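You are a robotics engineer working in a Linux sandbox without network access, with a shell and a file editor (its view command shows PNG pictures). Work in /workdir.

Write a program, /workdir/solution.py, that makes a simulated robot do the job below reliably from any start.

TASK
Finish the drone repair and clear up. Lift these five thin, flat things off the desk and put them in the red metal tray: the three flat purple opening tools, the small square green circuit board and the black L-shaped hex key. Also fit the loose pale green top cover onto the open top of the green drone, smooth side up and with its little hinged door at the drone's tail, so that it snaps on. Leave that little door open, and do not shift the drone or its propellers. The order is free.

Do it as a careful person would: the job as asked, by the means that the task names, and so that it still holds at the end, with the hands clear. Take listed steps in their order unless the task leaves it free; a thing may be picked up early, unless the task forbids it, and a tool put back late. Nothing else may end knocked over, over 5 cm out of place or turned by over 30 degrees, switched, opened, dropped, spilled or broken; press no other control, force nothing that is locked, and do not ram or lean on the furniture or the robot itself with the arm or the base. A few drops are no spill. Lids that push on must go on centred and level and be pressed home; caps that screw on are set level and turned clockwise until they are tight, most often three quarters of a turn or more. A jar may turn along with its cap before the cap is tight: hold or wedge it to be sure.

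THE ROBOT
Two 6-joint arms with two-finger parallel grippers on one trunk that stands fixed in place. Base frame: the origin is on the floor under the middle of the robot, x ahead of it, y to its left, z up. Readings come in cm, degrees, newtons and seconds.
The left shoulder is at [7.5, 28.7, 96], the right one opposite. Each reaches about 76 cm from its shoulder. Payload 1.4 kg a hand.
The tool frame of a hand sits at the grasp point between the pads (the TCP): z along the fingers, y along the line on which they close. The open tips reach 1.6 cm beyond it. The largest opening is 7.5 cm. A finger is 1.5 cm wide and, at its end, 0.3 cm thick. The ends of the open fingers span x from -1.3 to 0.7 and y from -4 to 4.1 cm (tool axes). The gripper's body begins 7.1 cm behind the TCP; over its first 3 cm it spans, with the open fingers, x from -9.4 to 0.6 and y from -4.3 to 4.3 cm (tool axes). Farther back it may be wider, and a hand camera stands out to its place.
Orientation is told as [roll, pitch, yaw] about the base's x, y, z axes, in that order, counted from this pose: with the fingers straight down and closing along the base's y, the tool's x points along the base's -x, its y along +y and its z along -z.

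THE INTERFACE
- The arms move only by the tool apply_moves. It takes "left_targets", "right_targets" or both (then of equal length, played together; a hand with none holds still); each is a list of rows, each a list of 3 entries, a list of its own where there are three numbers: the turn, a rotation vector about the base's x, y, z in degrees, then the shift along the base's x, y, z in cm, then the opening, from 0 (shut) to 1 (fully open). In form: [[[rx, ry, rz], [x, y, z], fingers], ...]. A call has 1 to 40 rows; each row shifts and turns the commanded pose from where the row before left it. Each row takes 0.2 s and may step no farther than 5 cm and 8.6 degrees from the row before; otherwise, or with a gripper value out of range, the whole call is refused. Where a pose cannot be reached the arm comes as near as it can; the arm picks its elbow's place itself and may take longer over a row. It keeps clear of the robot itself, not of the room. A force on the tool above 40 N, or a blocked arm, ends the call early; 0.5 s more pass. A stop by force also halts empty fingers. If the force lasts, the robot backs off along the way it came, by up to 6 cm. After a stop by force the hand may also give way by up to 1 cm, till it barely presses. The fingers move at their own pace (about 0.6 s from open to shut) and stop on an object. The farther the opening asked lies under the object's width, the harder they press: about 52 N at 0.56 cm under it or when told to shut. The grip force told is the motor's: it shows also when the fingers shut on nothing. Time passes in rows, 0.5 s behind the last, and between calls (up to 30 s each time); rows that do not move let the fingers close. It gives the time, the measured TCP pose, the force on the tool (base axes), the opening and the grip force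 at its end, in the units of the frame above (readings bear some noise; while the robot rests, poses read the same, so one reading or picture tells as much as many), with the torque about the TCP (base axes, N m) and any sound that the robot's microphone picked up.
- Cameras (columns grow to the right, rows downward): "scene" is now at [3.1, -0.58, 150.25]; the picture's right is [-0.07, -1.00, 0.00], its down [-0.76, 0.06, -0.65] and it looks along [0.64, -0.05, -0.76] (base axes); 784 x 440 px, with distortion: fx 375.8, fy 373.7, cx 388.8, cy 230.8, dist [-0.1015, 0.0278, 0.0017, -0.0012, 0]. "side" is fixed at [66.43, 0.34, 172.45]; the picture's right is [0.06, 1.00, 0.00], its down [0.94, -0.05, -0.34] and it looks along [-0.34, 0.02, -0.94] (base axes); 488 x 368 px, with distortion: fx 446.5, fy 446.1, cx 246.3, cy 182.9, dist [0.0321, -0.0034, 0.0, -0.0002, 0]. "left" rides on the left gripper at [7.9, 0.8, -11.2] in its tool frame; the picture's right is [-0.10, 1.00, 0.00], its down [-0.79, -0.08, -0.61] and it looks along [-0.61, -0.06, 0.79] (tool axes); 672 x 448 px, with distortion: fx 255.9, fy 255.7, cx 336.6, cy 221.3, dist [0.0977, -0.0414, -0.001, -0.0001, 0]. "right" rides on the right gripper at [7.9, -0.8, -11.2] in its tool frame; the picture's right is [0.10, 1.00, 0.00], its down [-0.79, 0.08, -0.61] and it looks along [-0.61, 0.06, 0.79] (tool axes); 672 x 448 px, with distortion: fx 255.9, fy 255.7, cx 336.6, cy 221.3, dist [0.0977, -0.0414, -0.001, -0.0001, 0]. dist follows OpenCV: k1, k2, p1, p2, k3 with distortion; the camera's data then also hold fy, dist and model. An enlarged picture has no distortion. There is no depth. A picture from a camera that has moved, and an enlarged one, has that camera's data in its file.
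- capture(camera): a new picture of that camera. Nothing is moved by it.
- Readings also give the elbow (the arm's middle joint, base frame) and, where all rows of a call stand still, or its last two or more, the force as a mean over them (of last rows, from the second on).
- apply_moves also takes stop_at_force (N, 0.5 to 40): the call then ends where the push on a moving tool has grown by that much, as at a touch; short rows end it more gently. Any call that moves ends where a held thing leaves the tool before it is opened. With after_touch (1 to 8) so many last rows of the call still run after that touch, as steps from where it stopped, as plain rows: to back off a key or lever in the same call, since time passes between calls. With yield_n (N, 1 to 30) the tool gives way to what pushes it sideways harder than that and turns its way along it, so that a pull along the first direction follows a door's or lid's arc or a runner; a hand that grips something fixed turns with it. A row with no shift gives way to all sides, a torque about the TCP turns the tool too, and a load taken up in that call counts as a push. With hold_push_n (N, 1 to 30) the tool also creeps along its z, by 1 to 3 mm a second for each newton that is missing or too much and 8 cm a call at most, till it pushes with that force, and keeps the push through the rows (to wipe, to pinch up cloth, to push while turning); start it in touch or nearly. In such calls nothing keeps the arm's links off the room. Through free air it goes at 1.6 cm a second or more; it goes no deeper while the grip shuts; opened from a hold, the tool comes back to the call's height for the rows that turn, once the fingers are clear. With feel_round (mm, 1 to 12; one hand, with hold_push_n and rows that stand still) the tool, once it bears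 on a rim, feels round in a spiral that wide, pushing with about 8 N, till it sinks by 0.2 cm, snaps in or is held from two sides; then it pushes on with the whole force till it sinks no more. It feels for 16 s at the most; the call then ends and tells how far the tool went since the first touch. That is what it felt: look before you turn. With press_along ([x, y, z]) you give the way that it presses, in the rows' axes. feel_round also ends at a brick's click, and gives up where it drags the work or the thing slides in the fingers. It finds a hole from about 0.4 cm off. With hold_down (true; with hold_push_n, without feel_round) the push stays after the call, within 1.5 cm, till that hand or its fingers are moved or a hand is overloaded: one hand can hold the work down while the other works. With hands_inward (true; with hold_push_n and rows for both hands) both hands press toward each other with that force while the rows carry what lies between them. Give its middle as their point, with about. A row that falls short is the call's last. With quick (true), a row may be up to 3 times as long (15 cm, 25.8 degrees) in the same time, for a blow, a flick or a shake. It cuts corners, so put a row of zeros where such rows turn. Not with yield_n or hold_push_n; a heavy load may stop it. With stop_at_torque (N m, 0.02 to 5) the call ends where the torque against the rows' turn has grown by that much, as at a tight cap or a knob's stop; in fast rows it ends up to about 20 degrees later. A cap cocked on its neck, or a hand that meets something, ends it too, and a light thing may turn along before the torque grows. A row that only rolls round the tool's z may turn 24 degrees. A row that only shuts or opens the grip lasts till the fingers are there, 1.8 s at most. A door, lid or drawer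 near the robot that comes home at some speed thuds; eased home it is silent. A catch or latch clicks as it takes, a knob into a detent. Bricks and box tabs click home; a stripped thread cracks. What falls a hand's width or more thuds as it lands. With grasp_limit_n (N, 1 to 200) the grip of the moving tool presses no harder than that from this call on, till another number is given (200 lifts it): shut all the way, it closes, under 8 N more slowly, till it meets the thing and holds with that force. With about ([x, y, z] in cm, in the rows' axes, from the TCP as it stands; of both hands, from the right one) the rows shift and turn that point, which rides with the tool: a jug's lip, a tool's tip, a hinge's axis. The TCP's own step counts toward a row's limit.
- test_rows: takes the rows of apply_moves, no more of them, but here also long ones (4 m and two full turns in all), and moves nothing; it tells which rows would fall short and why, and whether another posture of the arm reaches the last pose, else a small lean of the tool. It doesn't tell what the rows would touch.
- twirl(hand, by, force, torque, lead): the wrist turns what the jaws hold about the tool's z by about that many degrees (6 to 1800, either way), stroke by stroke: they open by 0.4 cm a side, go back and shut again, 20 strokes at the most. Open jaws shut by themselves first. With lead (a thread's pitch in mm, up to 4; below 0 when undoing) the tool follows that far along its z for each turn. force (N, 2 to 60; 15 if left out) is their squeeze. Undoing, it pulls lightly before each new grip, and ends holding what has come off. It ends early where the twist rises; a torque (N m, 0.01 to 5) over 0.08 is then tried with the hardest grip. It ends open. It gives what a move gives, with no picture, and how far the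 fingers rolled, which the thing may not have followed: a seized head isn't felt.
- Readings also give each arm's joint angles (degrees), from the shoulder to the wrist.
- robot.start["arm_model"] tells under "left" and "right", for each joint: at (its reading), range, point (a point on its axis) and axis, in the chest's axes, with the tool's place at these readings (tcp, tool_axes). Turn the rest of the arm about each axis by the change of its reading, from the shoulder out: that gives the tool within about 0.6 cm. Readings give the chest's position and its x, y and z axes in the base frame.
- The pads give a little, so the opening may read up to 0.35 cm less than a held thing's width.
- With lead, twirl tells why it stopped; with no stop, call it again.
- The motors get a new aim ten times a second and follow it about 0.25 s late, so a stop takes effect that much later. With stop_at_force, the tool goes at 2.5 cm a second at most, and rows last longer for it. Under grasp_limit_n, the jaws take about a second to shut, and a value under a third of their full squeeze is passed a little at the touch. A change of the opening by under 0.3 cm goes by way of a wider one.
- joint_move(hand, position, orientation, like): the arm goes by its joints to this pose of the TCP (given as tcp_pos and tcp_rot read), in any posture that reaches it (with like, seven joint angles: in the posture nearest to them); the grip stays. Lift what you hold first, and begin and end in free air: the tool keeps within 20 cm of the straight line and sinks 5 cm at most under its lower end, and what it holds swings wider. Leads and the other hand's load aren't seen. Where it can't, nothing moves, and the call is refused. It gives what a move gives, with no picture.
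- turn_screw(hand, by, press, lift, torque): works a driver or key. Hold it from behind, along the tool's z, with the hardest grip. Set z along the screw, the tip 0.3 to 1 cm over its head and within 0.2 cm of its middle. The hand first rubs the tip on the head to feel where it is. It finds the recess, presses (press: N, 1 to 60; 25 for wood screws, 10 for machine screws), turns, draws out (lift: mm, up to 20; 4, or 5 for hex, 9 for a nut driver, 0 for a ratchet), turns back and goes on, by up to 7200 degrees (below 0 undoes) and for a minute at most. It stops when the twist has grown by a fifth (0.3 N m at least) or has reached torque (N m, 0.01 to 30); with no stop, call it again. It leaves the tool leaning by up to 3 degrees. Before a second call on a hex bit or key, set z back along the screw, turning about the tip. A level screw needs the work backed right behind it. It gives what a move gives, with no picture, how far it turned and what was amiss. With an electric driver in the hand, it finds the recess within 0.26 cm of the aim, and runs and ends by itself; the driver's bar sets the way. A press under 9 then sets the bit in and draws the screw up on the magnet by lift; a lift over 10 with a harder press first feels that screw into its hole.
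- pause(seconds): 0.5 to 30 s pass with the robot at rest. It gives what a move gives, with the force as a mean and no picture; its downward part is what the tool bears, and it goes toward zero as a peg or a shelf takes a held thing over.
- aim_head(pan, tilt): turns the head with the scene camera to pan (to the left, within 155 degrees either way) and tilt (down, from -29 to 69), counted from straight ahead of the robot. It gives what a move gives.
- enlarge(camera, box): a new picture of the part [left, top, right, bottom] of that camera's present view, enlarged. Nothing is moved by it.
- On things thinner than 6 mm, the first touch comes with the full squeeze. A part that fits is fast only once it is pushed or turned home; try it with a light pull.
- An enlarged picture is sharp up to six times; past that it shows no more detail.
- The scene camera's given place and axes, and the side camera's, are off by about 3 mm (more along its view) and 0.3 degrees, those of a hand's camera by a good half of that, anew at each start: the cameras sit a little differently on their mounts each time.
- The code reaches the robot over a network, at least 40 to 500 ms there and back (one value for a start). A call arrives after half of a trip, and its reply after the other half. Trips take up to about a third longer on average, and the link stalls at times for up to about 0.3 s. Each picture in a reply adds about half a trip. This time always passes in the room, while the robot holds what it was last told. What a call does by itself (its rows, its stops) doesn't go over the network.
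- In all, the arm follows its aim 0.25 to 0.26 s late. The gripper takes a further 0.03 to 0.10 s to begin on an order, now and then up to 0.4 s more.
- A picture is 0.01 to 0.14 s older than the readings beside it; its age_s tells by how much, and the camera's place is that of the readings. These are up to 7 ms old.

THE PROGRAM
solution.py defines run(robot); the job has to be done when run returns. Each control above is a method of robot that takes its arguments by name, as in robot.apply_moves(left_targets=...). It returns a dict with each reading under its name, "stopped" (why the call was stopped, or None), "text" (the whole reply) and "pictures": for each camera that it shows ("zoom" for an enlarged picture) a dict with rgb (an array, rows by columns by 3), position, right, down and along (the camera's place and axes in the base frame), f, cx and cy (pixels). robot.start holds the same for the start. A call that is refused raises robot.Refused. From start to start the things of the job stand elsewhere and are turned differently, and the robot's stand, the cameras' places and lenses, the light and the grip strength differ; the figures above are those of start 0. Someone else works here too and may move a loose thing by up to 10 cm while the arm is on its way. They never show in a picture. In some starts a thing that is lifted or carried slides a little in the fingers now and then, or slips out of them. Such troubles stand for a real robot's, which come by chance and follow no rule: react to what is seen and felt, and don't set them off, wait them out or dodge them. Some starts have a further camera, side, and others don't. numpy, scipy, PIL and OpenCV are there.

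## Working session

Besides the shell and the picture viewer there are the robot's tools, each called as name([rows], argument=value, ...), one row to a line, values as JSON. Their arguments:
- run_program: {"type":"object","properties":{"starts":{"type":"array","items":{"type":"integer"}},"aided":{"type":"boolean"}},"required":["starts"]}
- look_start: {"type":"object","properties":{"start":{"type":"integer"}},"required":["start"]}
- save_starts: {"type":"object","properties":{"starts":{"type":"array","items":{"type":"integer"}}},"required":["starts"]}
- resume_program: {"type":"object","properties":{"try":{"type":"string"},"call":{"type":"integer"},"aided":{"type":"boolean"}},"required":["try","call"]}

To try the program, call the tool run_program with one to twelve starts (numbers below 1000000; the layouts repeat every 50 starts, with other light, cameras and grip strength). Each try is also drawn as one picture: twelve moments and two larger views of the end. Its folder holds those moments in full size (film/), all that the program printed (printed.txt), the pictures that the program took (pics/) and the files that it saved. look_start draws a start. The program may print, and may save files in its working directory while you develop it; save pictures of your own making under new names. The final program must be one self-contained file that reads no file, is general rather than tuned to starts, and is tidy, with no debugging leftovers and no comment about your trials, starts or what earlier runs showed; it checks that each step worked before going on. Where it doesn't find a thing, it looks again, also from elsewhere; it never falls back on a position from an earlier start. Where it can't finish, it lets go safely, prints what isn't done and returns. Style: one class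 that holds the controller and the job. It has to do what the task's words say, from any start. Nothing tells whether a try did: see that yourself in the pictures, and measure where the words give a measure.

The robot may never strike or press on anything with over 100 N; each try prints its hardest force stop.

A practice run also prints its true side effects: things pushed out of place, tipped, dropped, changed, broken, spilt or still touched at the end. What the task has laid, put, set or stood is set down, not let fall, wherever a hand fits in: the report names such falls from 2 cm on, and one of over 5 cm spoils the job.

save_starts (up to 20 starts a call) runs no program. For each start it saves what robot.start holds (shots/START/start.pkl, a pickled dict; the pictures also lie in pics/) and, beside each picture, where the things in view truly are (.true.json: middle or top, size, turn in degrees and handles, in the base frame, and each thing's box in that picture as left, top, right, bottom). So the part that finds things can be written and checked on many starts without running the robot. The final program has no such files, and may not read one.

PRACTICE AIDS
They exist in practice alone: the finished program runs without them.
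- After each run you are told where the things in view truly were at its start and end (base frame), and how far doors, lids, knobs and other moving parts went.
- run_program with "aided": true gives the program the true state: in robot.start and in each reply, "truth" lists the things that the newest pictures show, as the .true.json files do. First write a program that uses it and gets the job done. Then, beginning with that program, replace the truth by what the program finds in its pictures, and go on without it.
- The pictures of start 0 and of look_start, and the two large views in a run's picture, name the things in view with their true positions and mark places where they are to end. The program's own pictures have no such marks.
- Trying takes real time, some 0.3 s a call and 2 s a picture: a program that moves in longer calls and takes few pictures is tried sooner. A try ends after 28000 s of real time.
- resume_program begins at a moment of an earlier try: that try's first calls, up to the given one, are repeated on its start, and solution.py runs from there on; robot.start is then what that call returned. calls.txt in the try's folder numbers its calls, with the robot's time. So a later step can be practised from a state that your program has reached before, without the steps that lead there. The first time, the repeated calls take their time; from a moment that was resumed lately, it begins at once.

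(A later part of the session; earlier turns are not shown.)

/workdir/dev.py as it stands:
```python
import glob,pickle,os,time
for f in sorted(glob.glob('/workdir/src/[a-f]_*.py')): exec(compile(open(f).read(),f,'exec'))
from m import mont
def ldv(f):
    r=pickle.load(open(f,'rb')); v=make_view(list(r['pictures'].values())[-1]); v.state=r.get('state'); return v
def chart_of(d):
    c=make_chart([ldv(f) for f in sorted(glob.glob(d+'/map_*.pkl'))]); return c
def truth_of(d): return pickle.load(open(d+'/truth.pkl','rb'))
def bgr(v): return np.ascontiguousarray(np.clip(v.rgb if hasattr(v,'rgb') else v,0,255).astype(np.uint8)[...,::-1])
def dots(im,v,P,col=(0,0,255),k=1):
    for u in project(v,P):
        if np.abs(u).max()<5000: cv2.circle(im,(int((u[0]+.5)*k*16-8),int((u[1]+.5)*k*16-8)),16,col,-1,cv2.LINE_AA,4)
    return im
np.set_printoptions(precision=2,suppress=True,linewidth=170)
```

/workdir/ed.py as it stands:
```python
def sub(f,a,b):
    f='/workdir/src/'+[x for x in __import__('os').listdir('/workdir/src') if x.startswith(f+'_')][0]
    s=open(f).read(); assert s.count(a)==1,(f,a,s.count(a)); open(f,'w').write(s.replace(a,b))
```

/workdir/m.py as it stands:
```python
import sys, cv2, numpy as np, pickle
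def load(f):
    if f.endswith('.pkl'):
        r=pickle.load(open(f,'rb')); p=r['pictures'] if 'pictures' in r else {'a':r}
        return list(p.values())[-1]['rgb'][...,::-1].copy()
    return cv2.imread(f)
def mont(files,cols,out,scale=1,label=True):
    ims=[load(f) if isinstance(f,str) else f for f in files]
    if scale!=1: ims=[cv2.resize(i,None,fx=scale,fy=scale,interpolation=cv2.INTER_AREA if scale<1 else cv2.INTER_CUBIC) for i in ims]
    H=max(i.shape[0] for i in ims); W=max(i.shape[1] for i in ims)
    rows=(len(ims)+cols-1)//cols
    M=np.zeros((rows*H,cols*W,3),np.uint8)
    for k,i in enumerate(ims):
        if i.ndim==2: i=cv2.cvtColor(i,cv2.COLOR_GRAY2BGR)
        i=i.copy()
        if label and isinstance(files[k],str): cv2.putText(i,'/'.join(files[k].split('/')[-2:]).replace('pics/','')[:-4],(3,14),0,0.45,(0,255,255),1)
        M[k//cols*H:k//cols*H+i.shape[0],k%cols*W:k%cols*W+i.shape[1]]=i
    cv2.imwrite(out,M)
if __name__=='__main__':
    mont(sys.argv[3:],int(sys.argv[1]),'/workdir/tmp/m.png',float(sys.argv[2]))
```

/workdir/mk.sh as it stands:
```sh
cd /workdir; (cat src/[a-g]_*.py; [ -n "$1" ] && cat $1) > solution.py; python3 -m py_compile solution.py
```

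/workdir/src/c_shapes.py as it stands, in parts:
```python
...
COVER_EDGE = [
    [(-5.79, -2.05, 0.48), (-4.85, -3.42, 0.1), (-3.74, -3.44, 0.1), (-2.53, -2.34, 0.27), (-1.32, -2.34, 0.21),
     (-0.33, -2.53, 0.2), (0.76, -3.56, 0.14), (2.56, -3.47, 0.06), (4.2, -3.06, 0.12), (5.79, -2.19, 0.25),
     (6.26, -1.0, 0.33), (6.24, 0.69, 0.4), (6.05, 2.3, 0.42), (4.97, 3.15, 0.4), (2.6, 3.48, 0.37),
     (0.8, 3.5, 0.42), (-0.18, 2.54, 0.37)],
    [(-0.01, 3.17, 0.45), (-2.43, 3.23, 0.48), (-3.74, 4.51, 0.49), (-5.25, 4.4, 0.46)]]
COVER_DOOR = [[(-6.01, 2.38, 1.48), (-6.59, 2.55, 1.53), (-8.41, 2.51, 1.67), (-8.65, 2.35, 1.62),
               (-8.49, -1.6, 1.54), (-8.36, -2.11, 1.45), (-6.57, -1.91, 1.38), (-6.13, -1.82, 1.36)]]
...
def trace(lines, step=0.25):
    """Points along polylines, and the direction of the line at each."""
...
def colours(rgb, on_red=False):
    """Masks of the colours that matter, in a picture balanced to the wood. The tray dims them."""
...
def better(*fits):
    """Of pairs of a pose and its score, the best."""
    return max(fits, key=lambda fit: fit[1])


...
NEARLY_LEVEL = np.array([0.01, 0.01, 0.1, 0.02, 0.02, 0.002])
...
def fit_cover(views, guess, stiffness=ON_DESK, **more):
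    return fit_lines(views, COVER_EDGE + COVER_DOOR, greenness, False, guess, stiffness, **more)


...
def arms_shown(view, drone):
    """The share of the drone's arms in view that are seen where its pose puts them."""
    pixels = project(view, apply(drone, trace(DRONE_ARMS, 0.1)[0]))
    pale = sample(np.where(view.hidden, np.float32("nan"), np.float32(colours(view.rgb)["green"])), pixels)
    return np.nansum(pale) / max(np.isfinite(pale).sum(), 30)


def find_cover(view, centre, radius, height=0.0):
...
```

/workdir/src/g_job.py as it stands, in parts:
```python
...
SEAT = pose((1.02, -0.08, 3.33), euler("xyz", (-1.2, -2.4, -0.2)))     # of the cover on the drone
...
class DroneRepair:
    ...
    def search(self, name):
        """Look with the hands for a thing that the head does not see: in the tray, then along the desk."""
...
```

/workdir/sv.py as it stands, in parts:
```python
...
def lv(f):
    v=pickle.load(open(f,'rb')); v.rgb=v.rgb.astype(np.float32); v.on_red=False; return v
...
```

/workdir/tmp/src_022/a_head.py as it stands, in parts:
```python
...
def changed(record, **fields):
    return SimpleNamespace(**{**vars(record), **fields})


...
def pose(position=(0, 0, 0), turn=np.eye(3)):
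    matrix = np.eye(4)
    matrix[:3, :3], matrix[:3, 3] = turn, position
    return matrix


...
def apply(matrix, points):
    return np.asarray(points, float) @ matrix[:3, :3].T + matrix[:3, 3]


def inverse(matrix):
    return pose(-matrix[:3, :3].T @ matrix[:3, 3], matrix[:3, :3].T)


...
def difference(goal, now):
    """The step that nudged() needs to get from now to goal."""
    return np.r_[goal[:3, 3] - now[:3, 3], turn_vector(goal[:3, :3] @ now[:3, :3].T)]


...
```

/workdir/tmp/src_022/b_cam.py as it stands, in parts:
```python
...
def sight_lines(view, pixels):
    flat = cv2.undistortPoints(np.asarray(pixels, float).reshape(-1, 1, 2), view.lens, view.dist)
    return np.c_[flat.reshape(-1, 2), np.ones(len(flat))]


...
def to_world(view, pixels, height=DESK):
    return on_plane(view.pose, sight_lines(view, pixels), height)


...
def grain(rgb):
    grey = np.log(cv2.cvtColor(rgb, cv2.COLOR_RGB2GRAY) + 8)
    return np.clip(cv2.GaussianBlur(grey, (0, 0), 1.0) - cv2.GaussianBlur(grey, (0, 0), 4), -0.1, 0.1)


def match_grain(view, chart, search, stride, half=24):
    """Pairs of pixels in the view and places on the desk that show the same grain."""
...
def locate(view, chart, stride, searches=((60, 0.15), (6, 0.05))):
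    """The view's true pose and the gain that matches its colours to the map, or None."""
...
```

```bash
cd /workdir && grep -n -A60 "plan cover" runs/023_start19/log.txt | cut -c1-150 | head -70; cat t22.py; cat sv.py
```

```text
75: 318 L38 plan cover left 42.71 26.89 75.22 h-88 t30 s0 op7.2 cost 2.4/6.4 -> 45.43 12.14 78.42 h-1 t32 s-1
76- 325 L39 spot cover 0.95 [42.33 25.39 74.94 | -0.7 -0.2 -88.0]
77- 332 L40 spot cover 0.71 [42.31 25.56 75.02 | 0.1 -0.8 -87.9]
78- 336 L40 touch cover [42.66 27.87 76.47 | -179.8 30.3 92.5]
79- 339 L40 shut cover 5.27 [42.69 27.91 76.46 | -179.9 30.7 92.7]
80- 339 L41 hold cover 0.60 [-0.24 -0.24 0.02 | -0.7 -2.9 -0.6]
81- 342 L42 hold cover 0.73 [0.01 0.02 0.25 | -1.1 -2.2 0.0]
82- 349 L43 hold cover 0.67 [-0.07 -0.07 -0.09 | -1.0 -0.1 -1.1]
83- 349 L43 arms 0.75
84- 356 L44 hold cover 0.76 [0.04 0.06 0.11 | 1.1 -0.9 1.0]
85- 356 L44 arms 0.80
86- 362 L44 down 0.40 False [ 0.03 -0.07  0.54]
87- 363 L44 down 0.15 False [ 0.14 -0.09  0.42]
88- 364 L44 down -0.10 False [ 0.22 -0.05  0.28]
89- 365 L44 down -0.35 False [ 0.16 -0.25  0.22]
90- 372 L45 seated 0.72 False [1.14 0.33 -1.37 | -0.1 0.2 1.8]
91- 372 L45 SETBACK the cover has not snapped on
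92- 381 L45 stock tray 0.49 [42.66 -3.88 75.00 | -0.1 0.0 102.7]
93- 381 L45 stock drone 0.19 [47.01 4.24 75.00 | 0.0 0.0 -75.7]
94- 381 L45 stock cover 0.54 [46.90 11.67 78.33 | -0.1 -0.0 -0.7]
95- 394 L46 search cover 0.00 [42.73 11.86 78.33 | -0.0 -0.0 106.1]
96- 401 L47 search cover 0.10 [52.19 12.55 75.00 | 0.0 -0.0 -176.0]
97- 411 L48 search cover 0.08 [42.01 12.84 78.33 | 0.0 -0.0 120.5]
98- 418 L49 search cover 0.11 [49.28 10.35 78.33 | 0.0 0.0 56.0]
99- 424 L50 search cover 0.00 [59.84 25.81 78.33 | 0.0 0.0 0.0]
100- 433 L51 search cover 0.00 [59.84 25.81 78.33 | 0.0 0.0 0.0]
101- 444 L52 search cover 0.40 [44.65 12.42 78.33 | -0.0 0.0 -173.4]
102- 450 L53 search cover 0.48 [46.78 12.04 78.33 | 0.0 -0.0 -0.9]
103- 459 L54 search cover 0.18 [47.16 12.14 78.33 | 0.0 0.0 -12.5]
104- 471 L55 search cover 0.00 [59.84 25.81 78.33 | 0.0 0.0 0.0]
105- 477 L56 search cover 0.00 [59.84 25.81 78.33 | 0.0 0.0 0.0]
106- 486 L57 search cover 0.00 [59.84 25.81 78.33 | 0.0 0.0 0.0]
107- 496 L58 search cover 0.00 [47.61 19.46 78.33 | -0.0 0.0 119.3]
108- 502 L59 search cover 0.00 [41.63 21.87 78.33 | -0.0 -0.0 -165.0]
109- 511 L60 search cover 0.00 [59.48 26.53 78.33 | -0.0 0.0 -16.3]
110- 511 L60 SETBACK the cover is nowhere to be seen
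111- 520 L60 stock tray 0.50 [42.66 -3.88 75.00 | -0.1 0.0 102.7]
112- 520 L60 stock drone 0.19 [47.01 4.23 75.00 | 0.0 -0.0 -75.7]
113- 520 L60 stock cover 0.56 [46.89 11.67 78.33 | -0.1 0.0 -0.7]
114- 534 L61 seated 0.78 False [0.10 -0.01 0.00 | -1.6 2.1 1.1]
115- 545 L61 down -0.10 False [-0.12 -0.03  0.06]
116- 547 L61 down -0.35 False [0.26 0.01 0.09]
117- 548 L61 down -0.60 False [ 0.2  -0.14 -0.05]
118- 549 L61 EVENT snap None 46.70 11.57 79.32 h-24 t0 s-0
119- 549 L61 down -0.85 True [ 0.17 -0.15 -0.12]
120- 552 L62 seated 0.81 True [0.15 -0.05 0.00 | 0.1 -0.3 0.2]
# looks with tray and drone drawn where they are believed to be: t22.py cols scale run n...
from sv import *
import sys
ims=[]
for n in sys.argv[4:]:
    v=lv(f'runs/{sys.argv[3]}/l{int(n):02d}.v'); im=bgr(255*(v.rgb/255).clip(0,1)**0.8)
    dots(im,v,apply(v.tray,trace(TRAY_RIM,0.6)[0]),(255,255,0)); dots(im,v,apply(v.drone,trace(DRONE_RIM+DRONE_ARMS+DRONE_BLADES,0.6)[0]),(0,0,255))
    if v.held: dots(im,v,apply(v.tool@v.held['hold'],THINGS[v.held['name']].body),(0,255,255))
    cv2.putText(im,n,(3,24),0,0.9,(0,255,255),2); ims.append(im)
mont(ims,int(sys.argv[1]),'tmp/m.png',float(sys.argv[2]))
from dev import *
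import sys
def lv(f):
    v=pickle.load(open(f,'rb')); v.rgb=v.rgb.astype(np.float32); v.on_red=False; return v
if __name__=='__main__':
    ims=[]
    for f in sys.argv[3:]:
        im=bgr(lv(f)); cv2.putText(im,os.path.basename(f),(3,14),0,0.5,(0,255,255)); ims.append(im)
    mont(ims,int(sys.argv[1]),'tmp/m.png',float(sys.argv[2]))
```

```bash
cd /workdir && cat > t27.py <<'E'
from sv import *
import sys
ims=[]
for a in sys.argv[1:]:
    r,n=a.split(':')
    v=lv(f'runs/{r}/l{int(n):02d}.v'); im=bgr(255*(v.rgb/255).clip(0,1)**0.8)
    seat=v.drone@SEAT
    dots(im,v,apply(seat,trace(COVER_EDGE+COVER_DOOR,0.4)[0]),(0,0,255))
    P,q=better(*[fit_cover([v], seat @ pose((s, 0, 0)), NEARLY_LEVEL) for s in (0,-0.5,0.5)])
    dots(im,v,apply(P,trace(COVER_EDGE+COVER_DOOR,0.4)[0]),(255,255,0))
    cv2.putText(im,a,(3,24),0,0.7,(0,255,255),2); ims.append(im)
mont(ims,2,'tmp/m.png',1.0)
E
grep -n "import\|SEAT" dev.py | head; sh mk.sh; python3 t27.py 023_start19:45 023_start19:61
```

```text
1:import glob,pickle,os,time
3:from m import montTraceback (most recent call last):
  File "/workdir/t27.py", line 7, in <module>
    seat=v.drone@SEAT
                 ^^^^
NameError: name 'SEAT' is not defined
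```

View /workdir/tmp/m.png

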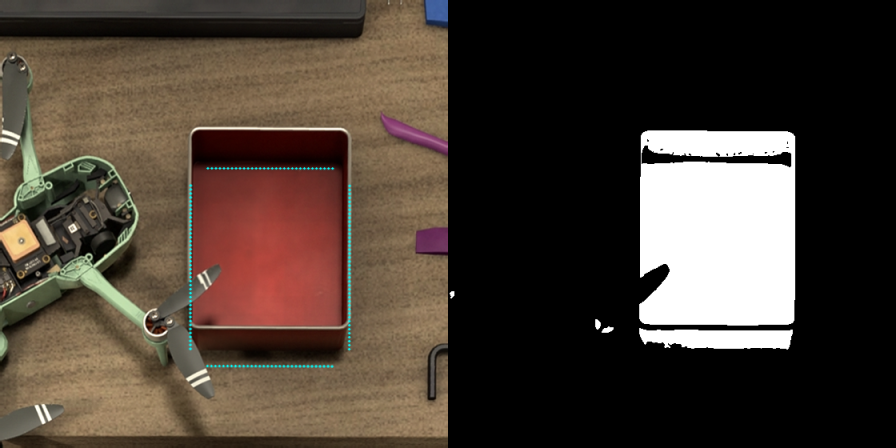

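```bash
cd /workdir && cat dev.py; sed -i 's/^import sys$/import sys\nSEAT = pose((1.02, -0.08, 3.33), euler("xyz", (-1.2, -2.4, -0.2)))/' t27.py; python3 t27.py 023_start19:45 023_start19:61
```

```text
import glob,pickle,os,time
for f in sorted(glob.glob('/workdir/src/[a-f]_*.py')): exec(compile(open(f).read(),f,'exec'))
from m import mont
def ldv(f):
    r=pickle.load(open(f,'rb')); v=make_view(list(r['pictures'].values())[-1]); v.state=r.get('state'); return v
def chart_of(d):
    c=make_chart([ldv(f) for f in sorted(glob.glob(d+'/map_*.pkl'))]); return c
def truth_of(d): return pickle.load(open(d+'/truth.pkl','rb'))
def bgr(v): return np.ascontiguousarray(np.clip(v.rgb if hasattr(v,'rgb') else v,0,255).astype(np.uint8)[...,::-1])
def dots(im,v,P,col=(0,0,255),k=1):
    for u in project(v,P):
        if np.abs(u).max()<5000: cv2.circle(im,(int((u[0]+.5)*k*16-8),int((u[1]+.5)*k*16-8)),16,col,-1,cv2.LINE_AA,4)
    return im
np.set_printoptions(precision=2,suppress=True,linewidth=170)
```

View /workdir/tmp/m.png

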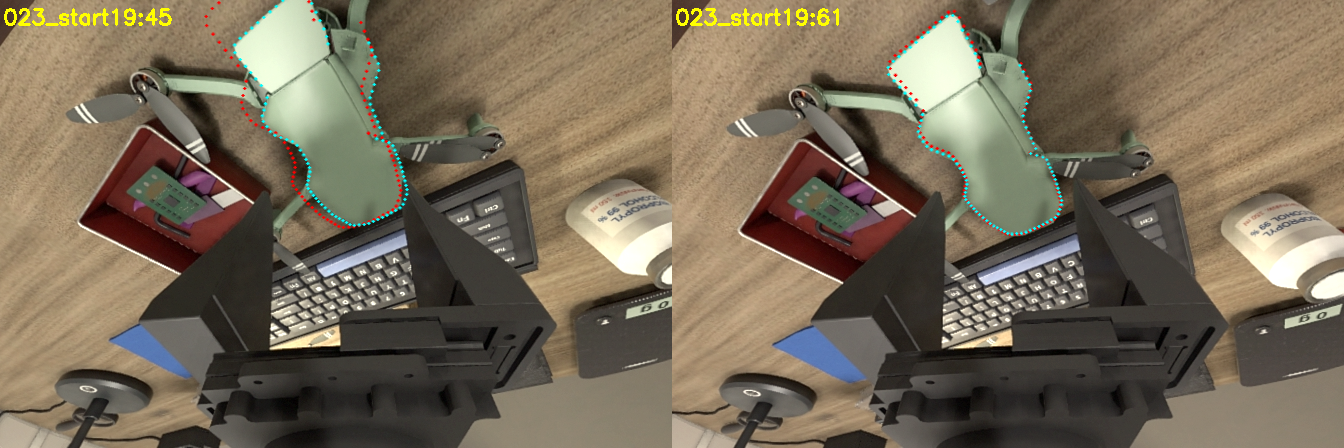

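```bash
cd /workdir && cat > t28.py <<'E'
from sv import *
import sys
# how far each look moved the believed tool pose
for d in sorted(glob.glob('runs/022*')+glob.glob('runs/023*')):
    out=[]
    for f in sorted(glob.glob(d+'/l??.v')):
        v=lv(f); e=difference(v.tool,v.before)
        if np.linalg.norm(e[:3])>0.55 or np.linalg.norm(e[3:])>2.5: out.append('%s%s %s'%(f[-4:-2],v.hand[0],np.round(e,1)))
    print(d); [print('   ',o) for o in out]
E
python3 t28.py
```

```text
runs/022_start1
    01r [-1.1 -0.2 -0.   3.4 -1.1 -5.5]
    06r [-0.7 -0.5 -0.7 -0.3  0.4 -0.2]
    12r [-0.3 -0.5 -0.1 -0.2  0.  -0.2]
    19r [ 0.4 -0.5  0.3  0.1 -0.9  0. ]
    23r [-0.4 -0.1 -0.4 -0.   0.3 -0.3]
    26r [ 1.1 -0.1  0.7 -0.1 -0.9  0.2]
    30r [-0.8  0.7 -0.6  0.2  1.  -0.4]
    33l [0.  0.5 0.2 1.3 3.5 1.9]
    35l [ 0.3 -0.5 -0.2 -1.3 -0.2 -0.4]
    38l [ 0.4 -0.4  0.1  0.3 -0.  -0. ]
    42l [ 0.1  1.   0.2  0.7 -0.2  0. ]
    45r [ 0.5 -0.4  0.2 -0.1 -0.5 -0.2]
runs/022_start12
    01r [ 0.2  0.1 -0.2 -1.1 -2.   2. ]
    06r [-0.4 -0.5 -0.2 -0.4 -0.2 -0.1]
    10r [-0.2  0.7  0.2  0.2  0.   0. ]
    16r [ 0.6 -0.1  0.1 -0.2  0.2 -0.2]
    68r [ 0.7 -0.7  0.  -0.3 -0.3 -0.4]
    78r [ 0.5  0.1  0.2  0.3 -0.1  0.1]
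    85r [-0.1 -0.9 -0.   0.6  0.   0. ]
    89r [ 0.1  0.8 -0.  -0.5  0.  -0. ]
runs/022_start13
    01r [-0.4 -0.4  0.2  2.7 -0.5 -2.5]
    06r [-0.7 -0.3 -0.4 -0.4  0.5 -0.3]
    09r [ 0.6  0.1  0.4 -0.1 -0.6  0.3]
    10r [-0.5 -0.1 -0.2  0.2  0.5 -0.4]
    24r [-0.3 -0.3 -0.4 -0.3  0.2 -0.3]
    27r [ 0.7  0.2  0.4  0.5 -0.6  0.4]
    34r [ 0.7 -0.1  0.3  1.  -0.6  0. ]
    38r [-0.5 -0.  -0.3 -1.   0.4 -0.3]
    46l [-0.5 -0.3  0.   0.1  0.5 -0. ]
runs/022_start14
    01r [ 0.   0.6 -0.   0.5 -2.2  0.4]
    30r [ 0.5 -0.3  0.  -0.5 -0.4 -0.3]
    33l [ 0.1  1.3  0.3 -1.3  1.7  1.3]
    35l [ 0.8 -0.5  0.3 -0.6 -0.5 -0.3]
    39l [-0.4  0.4 -0.2  0.9 -0.2  0.1]
runs/022_start15
    01r [-0.6 -0.1  0.2 -0.5 -0.3  0.8]
runs/022_start4
    16r [ 0.5  0.1  0.3  0.2 -0.2 -0.1]
    38l [ 0.3 -0.3 -0.1  0.8 -1.6  1.9]
runs/023_start12
    01r [ 0.1  0.  -0.2 -1.1 -2.   2. ]
    09r [-0.2 -0.8  0.   0.5  0.   0. ]
    13r [ 0.1  0.8 -0.  -0.3  0.  -0.1]
    16r [-0.3 -0.8  0.1  0.5 -0.4 -0. ]
    20r [ 0.7  0.6  0.  -0.4  0.6 -0.2]
runs/023_start16
runs/023_start17
    23r [ 0.   0.6 -0.1  0.7 -0.5  0.4]
    27r [ 0.  -0.6  0.1 -0.7  0.5 -0.2]
    30r [-0.   0.7  0.1  0.8 -0.3  0.3]
    34r [ 0.2 -0.6  0.1 -1.   0.3 -0.3]
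runs/023_start18
    01r [-0.3  0.1 -0.3 -0.6  2.5  1.1]
    06r [ 0.4 -0.7  0.  -0.4 -0.  -0.3]
    16r [-0.4  0.4  0.2  0.8 -0.3  0.1]
    20r [ 0.1 -0.6 -0.  -1.   0.1 -0.3]
    27r [ 0.4 -0.9 -0.  -0.7 -0.1 -0.2]
    30r [-0.3  0.8  0.2  0.5  0.1  0.4]
    37r [ 0.7 -0.9 -0.1 -0.4  0.1 -0.3]
    45l [ 0.2  0.6 -0.   0.4  0.1  0. ]
runs/023_start19
    01r [ 0.2  0.3  0.1 -0.6 -4.8  5.5]
    13r [-0.4 -0.1 -0.5  0.4  1.1 -0.3]
    23r [-0.2 -0.5  1.  -0.5 -0.8  0.1]
    27r [ 0.5  0.3 -0.8  0.3  0.2 -0.1]
    30r [-0.5 -0.3  0.3 -0.2 -0.2  0.4]
    34r [ 0.5  0.4 -0.2  0.2  0.3 -0.1]
    37l [ 0.5  1.  -0.3  1.4  2.4  0.2]
    39l [ 0.1 -0.9  0.2 -1.1  0.5 -0.2]
    43l [ 0.1  1.2 -0.2  0.6 -0.6 -0. ]
    45l [ 1.5 -0.2 -1.2  1.3 -0.   0.9]
    49r [-0.5 -0.4 -0.   0.2  0.   0.2]
    52l [-1.1 -0.1  1.5 -1.  -0.1 -0.5]
    55r [-0.8 -0.7  0.  -0.2 -0.7  0.1]
    58l [ 0.7 -0.5  0.2 -0.7 -0.2  0.3]
    61l [ 0.2  1.   0.2  0.7 -0.1  0.2]
runs/023_start21
    01r [ 0.4  0.4  0.2  1.2 -2.7  5.1]
    06r [-0.2 -0.5 -0.4 -0.9  0.4  0. ]
    09r [ 0.1  0.7  0.3  1.6 -0.6 -0.3]
    19r [ 0.1  0.1  0.6  1.1 -0.3 -0.3]
    36l [-0.5  0.6  0.2  1.4 -0.9  1.1]
    38l [ 0.6  0.5 -0.3  0.1 -0.1 -0.2]
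    42l [-0.7 -0.5  0.2 -0.3 -0.1  0.2]
    46r [-0.3  0.6  0.2  1.  -0.  -0.2]
    50r [ 0.2 -0.7 -0.1 -0.8 -0.  -0.1]
```

```bash
cd /workdir && cat > t29.py <<'E'
from sv import *
import sys
ims=[]
for a in sys.argv[1:]:
    r,n=a.split(':'); n=int(n)
    v=lv(f'runs/{r}/l{n:02d}.v'); c=lv([f for f in sorted(glob.glob(f'runs/{r}/chart*.v')) if int(f[-4:-2])<n][-1]); c.grain=grain(c.rgb)
    w=changed(v,hidden=None,pose=v.before@inverse(v.tool)@v.pose)
    im=bgr(255*(v.rgb/255).clip(0,1)**0.8)
    px,pl=match_grain(w,c,60,32); lines=sight_lines(w,px)
    good=cv2.findHomography(lines[:, :2], pl[:, :2], cv2.RANSAC, 0.15, maxIters=5000)[1].ravel() > 0
    for p,g in zip(px,good): cv2.circle(im,tuple(p.astype(int)),3,(0,255,0) if g else (0,0,255),-1)
    f=locate(w,c,32); print(a,good.sum(),len(good),f and difference(f[0]@inverse(v.pose)@v.tool,v.before))
    cv2.putText(im,a,(3,24),0,0.7,(0,255,255),2); ims.append(im)
mont(ims,2,'tmp/m.png',1.0)
E
python3 t29.py 023_start19:45 023_start19:61 023_start19:23 022_start1:26
```

```text
023_start19:45 89 272 [ 1.63  0.01 -1.4   0.68 -0.25  0.27]
023_start19:61 98 273 [ 0.15  0.98  0.21  0.73 -0.14  0.21]
023_start19:23 164 210 [-0.24 -0.54  1.01 -0.46 -0.74  0.15]
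022_start1:26 224 278 [ 1.13 -0.05  0.74 -0.07 -0.85  0.24]
```

View /workdir/tmp/m.png

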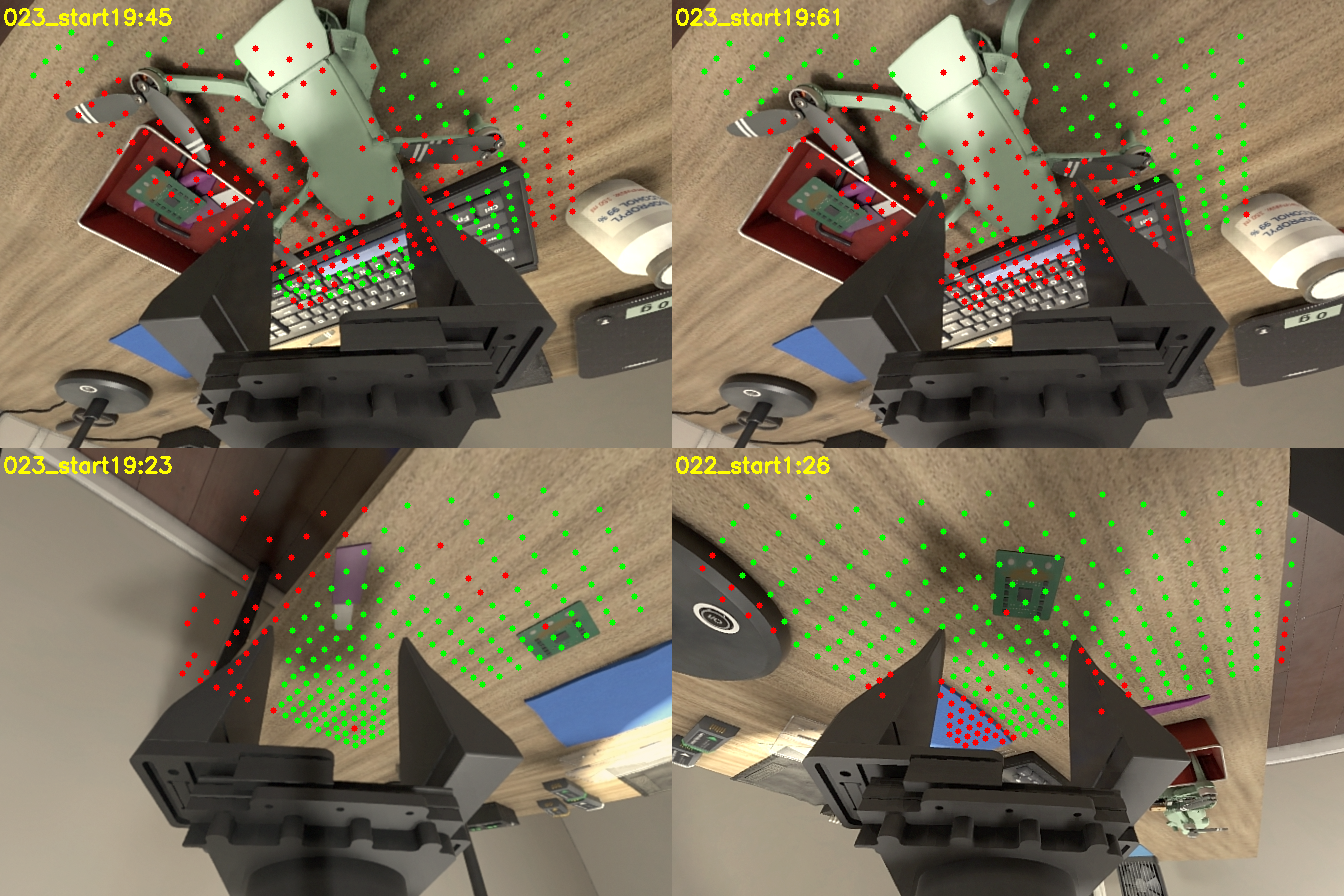

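```bash
cd /workdir && nproc && python3 - <<'E'
from ed import sub
sub('b','''    chart.grain = grain(chart.rgb)
''','''    chart.grain = grain(chart.rgb)
    chart.bare = cv2.blur(np.float32(colours(chart.rgb)["wood"]), (48, 48)) > 0.5
''')
sub('b','''                there.append(np.array([max(u, 0) + i, max(v, 0) + j]) + fine + half)
                here.append((column, row))
''','''                u, v = max(u, 0) + i + half, max(v, 0) + j + half
                if chart.bare[v, u]:
                    there.append(fine + (u, v))
                    here.append((column, row))
''')
E
cat > t30.py <<'E'
from sv import *
import sys
from multiprocessing import Pool
cv2.setNumThreads(1)
def job(d):
    out=[];cs={}
    for f in sorted(glob.glob(d+'/l??.v')):
        n=int(f[-4:-2]); v=lv(f); cf=[g for g in sorted(glob.glob(d+'/chart*.v')) if int(g[-4:-2])<n][-1]
        if cf not in cs:
            c=lv(cf); c.grain=grain(c.rgb); c.bare=cv2.blur(np.float32(colours(c.rgb)["wood"]), (48, 48)) > 0.5; cs[cf]=c
        c=cs[cf]
        w=changed(v,hidden=None,pose=v.before@inverse(v.tool)@v.pose)
        f=locate(w,c,32)
        if not f: out.append(f'{n} LOST'); continue
        px,pl=match_grain(changed(w,pose=f[0]),c,6,32); k=(np.linalg.norm(to_world(changed(w,pose=f[0]),px)-pl,axis=1)<0.05).sum()
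        e=difference(f[0]@inverse(v.pose)@v.tool,v.tool)
        if np.linalg.norm(e[:3])>0.08 or k<40: out.append(f'{n} k={k} {np.round(e,2)}')
    return d,out
with Pool(4) as p:
    for d,o in p.imap(job,sorted(glob.glob('runs/022*')+glob.glob('runs/023*'))): print(d); [print('   ',x) for x in o]
E
time python3 t30.py
```

```text
2
runs/022_start1
    15 k=61 [-0.08  0.02 -0.   -0.17 -0.75 -0.12]
runs/022_start12
runs/022_start13
runs/022_start14
runs/022_start15
runs/022_start4
runs/023_start12
runs/023_start16
runs/023_start17
    14 k=32 [ 0.01 -0.03  0.06 -0.2  -0.04  0.04]
    19 k=52 [-0.16 -0.02  0.12  0.4  -0.79  0.17]
    46 k=47 [-0.    0.05  0.09  0.03  0.22 -0.05]
runs/023_start18
runs/023_start19
    45 k=76 [-1.09 -0.18  1.51 -0.66 -0.08 -0.78]
runs/023_start21
    6 k=25 [-0.01  0.    0.   -0.01 -0.04 -0.02]
    7 k=35 [-0.02 -0.01  0.    0.11 -0.22  0.02]
    8 k=20 [-0.03 -0.04  0.02  0.26 -0.16  0.05]
    16 k=16 [-0.02  0.04 -0.   -0.2   0.01 -0.18]
    17 k=27 [-0.01  0.01  0.   -0.05  0.04 -0.05]
    18 k=21 [-0.04 -0.03  0.17  0.42  0.38 -0.16]
    24 k=34 [-0.    0.01  0.   -0.02 -0.06 -0.02]
    25 k=32 [ 0.   -0.01  0.    0.02  0.02  0.03]
    33 k=22 [ 0.06 -0.02 -0.11 -0.12  0.53 -0.23]
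    34 k=35 [-0.02 -0.04  0.03  0.18 -0.2  -0.11]
    35 k=24 [ 0.01  0.08  0.02 -0.11 -0.06  0.28]
    50 k=31 [ 0.02  0.01 -0.   -0.1   0.13  0.04]
    51 k=34 [-0.02 -0.    0.    0.05 -0.13 -0.02]
    52 k=20 [-0.01  0.01  0.   -0.05 -0.01 -0.06]
real	7m33.236s
user	14m6.503s
sys	0m5.950s
```

```bash
cd /workdir && cat > t31.py <<'E'
from sv import *
import sys
ims=[]
for n in sys.argv[1:]:
    c=lv(f'tmp/chart{n}.v'); b=cv2.blur(np.float32(colours(c.rgb)["wood"]), (48, 48)) > 0.5
    im=bgr(c); im[~b]=im[~b]//2+np.array([100,0,0],np.uint8); cv2.putText(im,n,(10,80),0,3,(0,255,255),5); ims.append(im)
mont(ims,2,'tmp/m.png',0.3)
E
python3 t31.py 21 17 1 19 12 4
```

```text
(no output)
```

View /workdir/tmp/m.png

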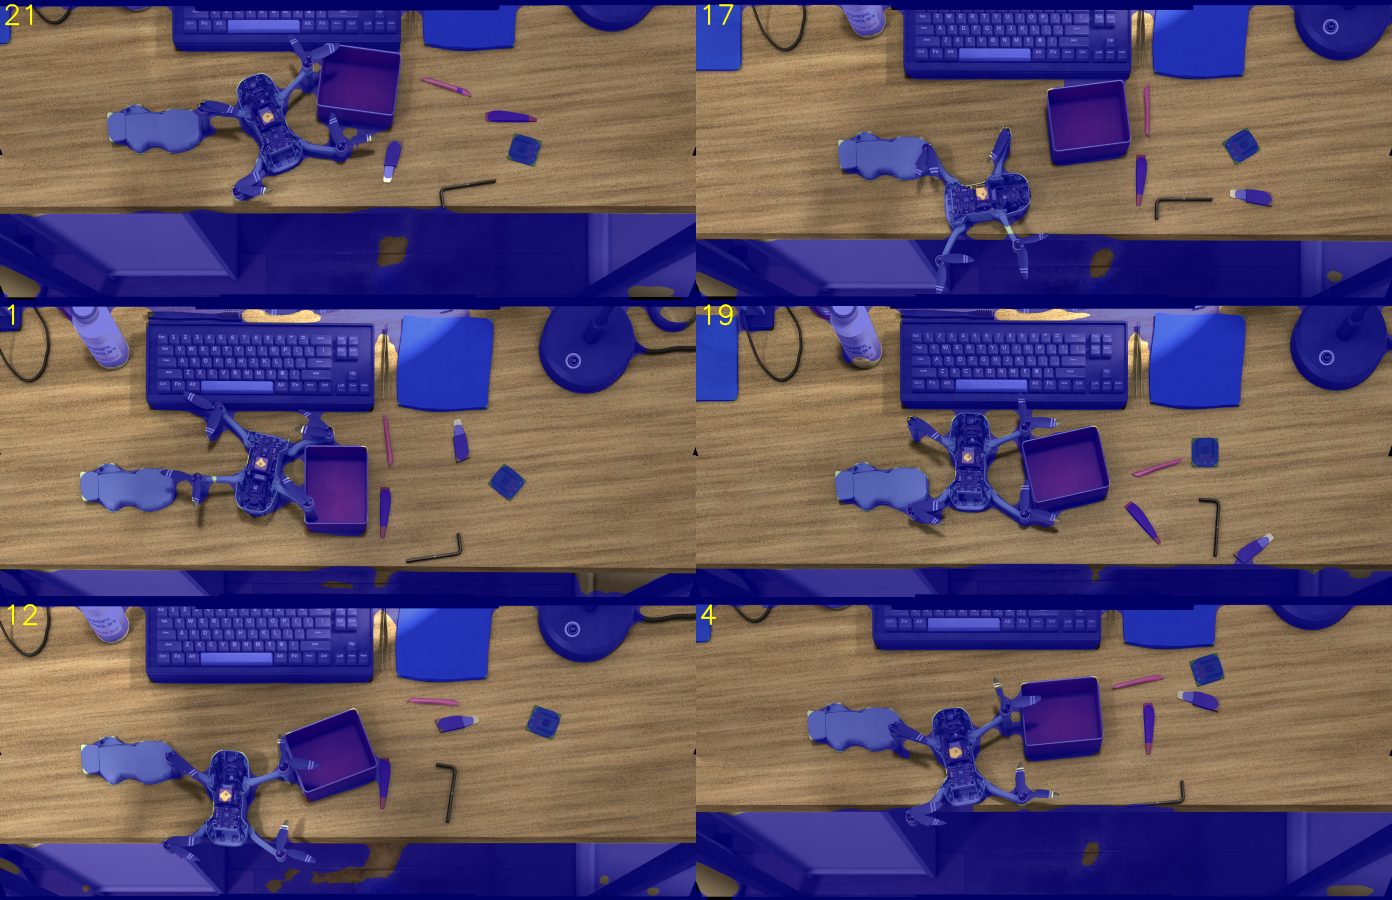

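```bash
cd /workdir; for d in runs/022_* runs/023_*; do echo == $d; grep -E "plan cover|down|seated" $d/log.txt | cut -c6-130 | sed 's/op7.2 cost//'; done | head -130
```

```text
== runs/022_start1
L34 plan cover left SLIDE 42.54 36.56 76.30 h-88 t-0 s0 by [-1.04  5.91  0.  ]
L37 plan cover left 43.04 40.58 75.00 h90 t-0 s0  1.0/5.0 -> 44.04 13.61 78.29 h-13 t-3 s1
L43 down 0.40 False [0.01 0.05 0.28]
L43 down 0.15 False [0.01 0.07 0.19]
L43 down -0.10 False [-0.04 -0.05  0.09]
L43 down -0.35 True [-0.06 -0.07 -0.14]
L44 seated 0.80 True [0.01 0.14 -0.12 | 1.7 0.7 -0.2]
== runs/022_start12
L44 plan cover left SLIDE 47.06 36.48 76.30 h-87 t-0 s0 by [2.   3.46 0.  ]
L47 plan cover left 48.65 38.89 75.22 h-88 t30 s0  2.4/4.6 -> 39.50 19.49 78.48 h-4 t32 s-2
L53 down 0.40 False [ 0.01 -0.12  0.55]
L53 down 0.15 False [0.13 0.05 0.38]
L53 down -0.10 False [ 0.23 -0.14  0.3 ]
L53 down -0.35 False [ 0.34 -0.03  0.28]
L54 seated 0.78 False [0.24 -0.04 -0.05 | 0.1 2.4 1.0]
L54 down -0.10 False [ 0.06 -0.04  0.18]
L54 down -0.35 False [ 0.06 -0.04  0.15]
L54 down -0.60 True [0.11 0.01 0.15]
L55 seated 0.76 True [0.29 -0.04 0.00 | 0.4 -0.4 0.8]
== runs/022_start13
L42 plan cover left SLIDE 42.25 31.31 76.30 h-88 t-0 s0 by [-1.04  5.91  0.  ]
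L45 plan cover left 43.12 35.78 75.00 h91 t-0 s0  1.0/5.0 -> 37.71 14.53 78.26 h82 t-2 s2
L51 down 0.40 False [-0.03  0.05  0.51]
L51 down 0.15 False [-0.01 -0.16  0.18]
L51 down -0.10 False [ 0.01 -0.05  0.07]
L51 down -0.35 True [ 0.01 -0.12 -0.04]
L52 seated 0.78 True [0.02 -0.06 0.12 | 1.5 -1.3 0.2]
== runs/022_start14
L34 plan cover left 47.81 27.19 75.01 h92 t-0 s0  1.0/5.0 -> 43.44 10.00 78.28 h44 t-2 s2
L40 down 0.40 False [ 0.05 -0.15  0.21]
L40 down 0.15 False [-0.04 -0.06  0.19]
L40 down -0.10 False [ 0.03 -0.04 -0.03]
L40 down -0.35 False [ 0.05 -0.05 -0.25]
L40 down -0.60 False [ 0.05 -0.07 -0.28]
L40 down -0.85 False [ 0.05 -0.05 -0.29]
L41 seated 0.81 False [-0.03 -0.07 0.08 | 2.0 0.4 -0.4]
L41 down -0.10 True [ 0.08 -0.08  0.35]
L42 seated 0.77 True [0.02 -0.09 0.04 | 1.3 -0.5 0.0]
== runs/022_start15
L38 plan cover left 47.28 31.45 75.00 h92 t-0 s0  1.0/5.0 -> 44.69 13.24 78.21 h66 t-3 s1
L44 down 0.40 False [-0.06 -0.1   0.35]
L44 down 0.15 False [ 0.1  -0.09  0.08]
L44 down -0.10 True [-0.08 -0.11 -0.02]
L45 seated 0.81 True [0.13 -0.06 -0.00 | 0.6 -1.4 -0.3]
== runs/022_start4
L39 plan cover left SLIDE 52.57 31.47 76.30 h-88 t-0 s0 by [-3.   5.2  0. ]
L42 plan cover left 51.49 35.76 75.22 h-90 t30 s0  2.4/6.4 -> 46.17 14.10 78.46 h11 t32 s-1
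L48 down 0.40 False [0.01 0.04 0.58]
L48 down 0.15 False [0.01 0.03 0.43]
L48 down -0.10 False [0.09 0.02 0.35]
L49 seated 0.72 False [-0.02 0.07 0.19 | -1.8 -0.3 0.8]
L49 down -0.10 False [-0.02  0.06  0.11]
L49 down -0.35 False [-0.01  0.03  0.03]
L49 down -0.60 False [-0.    0.04 -0.01]
L49 down -0.85 False [-0.    0.04 -0.02]
L49 down -1.10 True [-0.    0.03 -0.01]
L50 seated 0.68 True [0.03 0.10 0.15 | -1.4 -1.9 1.0]
== runs/023_start12
L58 plan cover left SLIDE 46.93 36.27 76.30 h-87 t-0 s0 by [2.   3.46 0.  ]
L61 plan cover left 48.91 39.57 75.22 h-88 t30 s0  2.4/4.6 -> 39.50 19.48 78.45 h-4 t32 s-2
L67 down 0.40 False [ 0.04 -0.    0.49]
L67 down 0.15 False [ 0.09 -0.02  0.35]
L67 down -0.10 True [ 0.17 -0.    0.28]
L68 seated 0.79 True [0.20 -0.14 0.03 | 0.5 -0.3 0.3]
== runs/023_start16
== runs/023_start17
L38 plan cover left SLIDE 47.65 26.24 76.29 h-88 t-0 s0 by [3.  5.2 0. ]
L41 plan cover left 50.52 31.04 75.22 h-89 t30 s0  2.4/6.4 -> 39.79 9.72 78.46 h-83 t32 s-2
L47 down 0.40 False [-0.1  -0.03  0.46]
L47 down 0.15 False [ 0.06 -0.12  0.34]
L47 down -0.10 False [0.01 0.07 0.3 ]
L47 down -0.35 False [0.2  0.04 0.22]
L48 seated 0.78 False [0.39 0.27 -0.03 | 1.7 -1.7 1.3]
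L48 down -0.10 False [-0.09 -0.1   0.23]
L48 down -0.35 False [-0.1 -0.1  0.2]
L48 down -0.60 False [ 0.   -0.12  0.22]
L48 down -0.85 False [-0.11 -0.06  0.18]
L48 down -1.10 False [-0.01 -0.11  0.15]
L48 down -1.35 False [-0.07 -0.06  0.13]
L48 down -1.60 False [-0.1  -0.06  0.12]
L49 seated 0.78 False [0.34 0.27 -0.08 | 1.7 -1.8 1.4]
L50 seated 0.74 False [0.34 0.28 -0.10 | 1.7 -1.6 1.7]
L50 down -0.10 False [0.13 0.13 0.24]
L50 down -0.35 False [0.16 0.08 0.2 ]
L50 down -0.60 False [0.08 0.16 0.19]
L50 down -0.85 False [0.16 0.08 0.21]
L50 down -1.10 False [0.05 0.18 0.19]
L50 down -1.35 False [0.12 0.09 0.16]
L50 down -1.60 False [0.15 0.07 0.15]
L51 seated 0.77 False [0.28 0.23 -0.14 | 1.8 -1.4 1.7]
L51 plan cover left 39.92 9.50 78.55 h-79 t30 s0
L52 plan cover left 39.95 9.50 78.41 h-82 t30 s0
L58 plan cover left 50.48 31.24 75.27 h-89 t30 s0  4.4/8.4 -> 39.90 9.68 78.39 h-83 t32 s-2
L64 down 0.40 False [0.04 0.08 0.5 ]
L64 down 0.15 False [0.12 0.14 0.38]
L64 down -0.10 True [ 0.2  -0.01  0.28]
L65 seated 0.83 True [0.04 0.29 0.11 | 0.6 -0.8 1.5]
== runs/023_start18
L41 plan cover left SLIDE 47.42 31.64 76.29 h-87 t-0 s0 by [-3.06  2.57  0.  ]
L44 plan cover left 45.00 34.03 75.00 h91 t-0 s0  1.0/5.0 -> 42.86 14.32 78.27 h-85 t-2 s-0
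L50 down 0.40 False [0.16 0.26 0.32]
L50 down 0.15 False [ 0.   -0.02  0.18]
L50 down -0.10 True [ 0.03  0.04 -0.05]
L51 seated 0.64 True [0.13 -0.06 0.02 | -1.7 0.6 -0.4]
== runs/023_start19
L38 plan cover left 42.71 26.89 75.22 h-88 t30 s0  2.4/6.4 -> 45.43 12.14 78.42 h-1 t32 s-1
L44 down 0.40 False [ 0.03 -0.07  0.54]
L44 down 0.15 False [ 0.14 -0.09  0.42]
L44 down -0.10 False [ 0.22 -0.05  0.28]
L44 down -0.35 False [ 0.16 -0.25  0.22]
L45 seated 0.72 False [1.14 0.33 -1.37 | -0.1 0.2 1.8]
L61 seated 0.78 False [0.10 -0.01 0.00 | -1.6 2.1 1.1]
L61 down -0.10 False [-0.12 -0.03  0.06]
L61 down -0.35 False [0.26 0.01 0.09]
L61 down -0.60 False [ 0.2  -0.14 -0.05]
L61 down -0.85 True [ 0.17 -0.15 -0.12]
L62 seated 0.81 True [0.15 -0.05 0.00 | 0.1 -0.3 0.2]
== runs/023_start21
L37 plan cover left 52.28 32.08 75.22 h-88 t30 s0  2.4/6.4 -> 51.64 12.88 78.45 h24 t32 s-1
L43 down 0.40 False [-0.1  -0.11  0.34]
L43 down 0.15 False [ 0.04 -0.03  0.33]
L43 down -0.10 False [ 0.17 -0.09  0.23]
L43 down -0.35 False [ 0.07 -0.29  0.22]
L44 seated 0.67 False [0.11 0.27 -0.07 | -1.8 2.8 0.4]
L44 down -0.10 False [ 0.19 -0.11  0.37]
L44 down -0.35 False [ 0.05 -0.28  0.32]
L44 down -0.60 True [ 0.18 -0.11  0.32]
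L45 seated 0.58 True [0.19 0.24 -0.10 | 0.2 0.6 0.4]
```

```bash
cd /workdir && cat > t32.py <<'E'
from sv import *
for d in sorted(glob.glob('runs/021*')+glob.glob('runs/022*')+glob.glob('runs/023*')):
    cs=sorted(glob.glob(d+'/chart*.v'))
    L=open(d+'/log.txt').read() if os.path.exists(d+'/log.txt') else ''
    import re
    m=re.search(r'L(\d+) down',L); first=int(m[1]) if m else 999
    for f in cs:
        n=int(f[-4:-2])
        if n and n<first: continue
        g=f'{d}/l{max(n,1):02d}.v'
        if not os.path.exists(g): continue
        v=lv(g); c=lv(f)
        if c.hidden is None: c.hidden=np.zeros(c.rgb.shape[:2],np.uint8)
        P,q=find_cover(c,v.drone[:3,3],14,3.33)
        print(f[5:],'on' if n else '  ','arms %.2f'%arms_shown(c,v.drone),'moved %.2f %.2f'%(arms_shown(c,pose((0.7,0,0))@v.drone),arms_shown(c,pose((0,2,0))@v.drone)),'cover %.2f'%q,(inverse(v.drone)@P)[:3,3])
E
python3 t32.py
```

```text
021_start0/chart00.v    arms 0.73 moved 0.36 0.38 cover 0.26 [-4.65  7.63  3.33]
021_start0/chart45.v on arms 0.72 moved 0.44 0.36 cover 0.57 [ 1.25 -0.16  3.32]
021_start1/chart00.v    arms 0.85 moved 0.69 0.51 cover 0.00 [ 3.88 -2.14  3.33]
021_start1/chart46.v on arms 0.59 moved 0.74 0.52 cover 0.68 [ 0.49 -0.07  3.32]
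021_start1/chart52.v on arms 0.02 moved 0.00 0.00 cover 0.10 [ 2.92 12.04  3.14]
021_start1/chart58.v on arms 0.01 moved 0.00 0.01 cover 0.16 [ 3.19 12.93  3.12]
021_start1/chart59.v on arms 0.01 moved 0.01 0.01 cover 0.19 [ 3.18 12.94  3.12]
021_start1/chart68.v on arms 0.04 moved 0.01 0.00 cover 0.16 [ 4.69 13.71  3.09]
021_start1/chart79.v on arms 0.04 moved 0.02 0.00 cover 0.16 [ 4.68 13.71  3.09]
021_start10/chart00.v    arms 0.69 moved 0.68 0.05 cover 0.00 [9.4  0.75 3.34]
021_start10/chart44.v on arms 0.59 moved 0.51 0.10 cover 0.62 [0.93 0.01 3.39]
021_start10/chart45.v on arms 0.61 moved 0.55 0.09 cover 0.62 [0.94 0.01 3.39]
021_start10/chart47.v on arms 0.63 moved 0.56 0.09 cover 0.62 [0.93 0.01 3.39]
021_start10/chart51.v on arms 0.62 moved 0.51 0.09 cover 0.62 [0.93 0.01 3.39]
021_start2/chart00.v    arms 0.61 moved 0.18 0.37 cover 0.00 [ 3.07 10.79  3.38]
021_start4/chart00.v    arms 0.47 moved 0.14 0.40 cover 0.00 [ 3.27 11.64  3.33]
021_start4/chart43.v on arms 0.48 moved 0.25 0.40 cover 0.60 [ 0.98 -0.18  3.38]
021_start4/chart45.v on arms 0.48 moved 0.25 0.40 cover 0.60 [ 0.98 -0.18  3.38]
021_start6/chart00.v    arms 0.96 moved 0.85 0.41 cover 0.00 [-7.23 -6.67  3.33]
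021_start6/chart52.v on arms 0.80 moved 0.89 0.35 cover 0.65 [0.6  0.04 3.38]
021_start6/chart54.v on arms 0.81 moved 0.89 0.37 cover 0.66 [0.6  0.04 3.38]
021_start6/chart56.v on arms 0.81 moved 0.88 0.35 cover 0.65 [0.59 0.04 3.38]
021_start6/chart58.v on arms 0.81 moved 0.90 0.36 cover 0.68 [0.59 0.04 3.38]
022_start1/chart00.v    arms 0.85 moved 0.69 0.50 cover 0.00 [ 3.9  -1.8   3.33]
022_start12/chart00.v    arms 0.54 moved 0.15 0.39 cover 0.00 [ 3.66 10.12  3.38]
022_start12/chart58.v on arms 0.78 moved 0.45 0.40 cover 0.55 [ 1.24 -0.08  3.48]
022_start12/chart67.v on arms 0.78 moved 0.45 0.37 cover 0.56 [ 1.24 -0.08  3.48]
022_start13/chart00.v    arms 0.82 moved 0.84 0.21 cover 0.00 [-10.14  -0.15   3.35]
022_start14/chart00.v    arms 0.83 moved 0.73 0.32 cover 0.00 [-7.52 -6.35  3.32]
022_start14/chart47.v on arms 0.91 moved 0.72 0.33 cover 0.64 [ 1.14 -0.21  3.31]
022_start15/chart00.v    arms 0.87 moved 0.83 0.34 cover 0.00 [-10.31  -4.49   3.35]
022_start4/chart00.v    arms 0.47 moved 0.15 0.40 cover 0.00 [ 2.94 11.63  3.33]
023_start12/chart00.v    arms 0.52 moved 0.15 0.35 cover 0.00 [ 3.67 10.11  3.38]
023_start12/chart83.v on arms 0.69 moved 0.39 0.35 cover 0.59 [ 1.13 -0.17  3.5 ]
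023_start12/chart86.v on arms 0.74 moved 0.41 0.37 cover 0.58 [ 1.13 -0.16  3.5 ]
023_start12/chart92.v on arms 0.68 moved 0.39 0.36 cover 0.58 [ 1.13 -0.17  3.5 ]
023_start17/chart00.v    arms 0.80 moved 0.66 0.21 cover 0.00 [-9.44  5.63  3.36]
023_start17/chart49.v on arms 0.78 moved 0.71 0.12 cover 0.65 [1.27 0.13 3.43]
023_start18/chart00.v    arms 0.74 moved 0.66 0.04 cover 0.00 [ 9.67 -2.61  3.35]
023_start19/chart00.v    arms 0.77 moved 0.41 0.47 cover 0.17 [-6.07  7.57  3.33]
023_start19/chart45.v on arms 0.88 moved 0.49 0.32 cover 0.55 [ 1.04 -0.1   3.41]
023_start19/chart60.v on arms 0.85 moved 0.51 0.32 cover 0.56 [ 1.04 -0.1   3.41]
023_start21/chart00.v    arms 0.64 moved 0.38 0.50 cover 0.00 [-6.59 -2.28  3.33]
```

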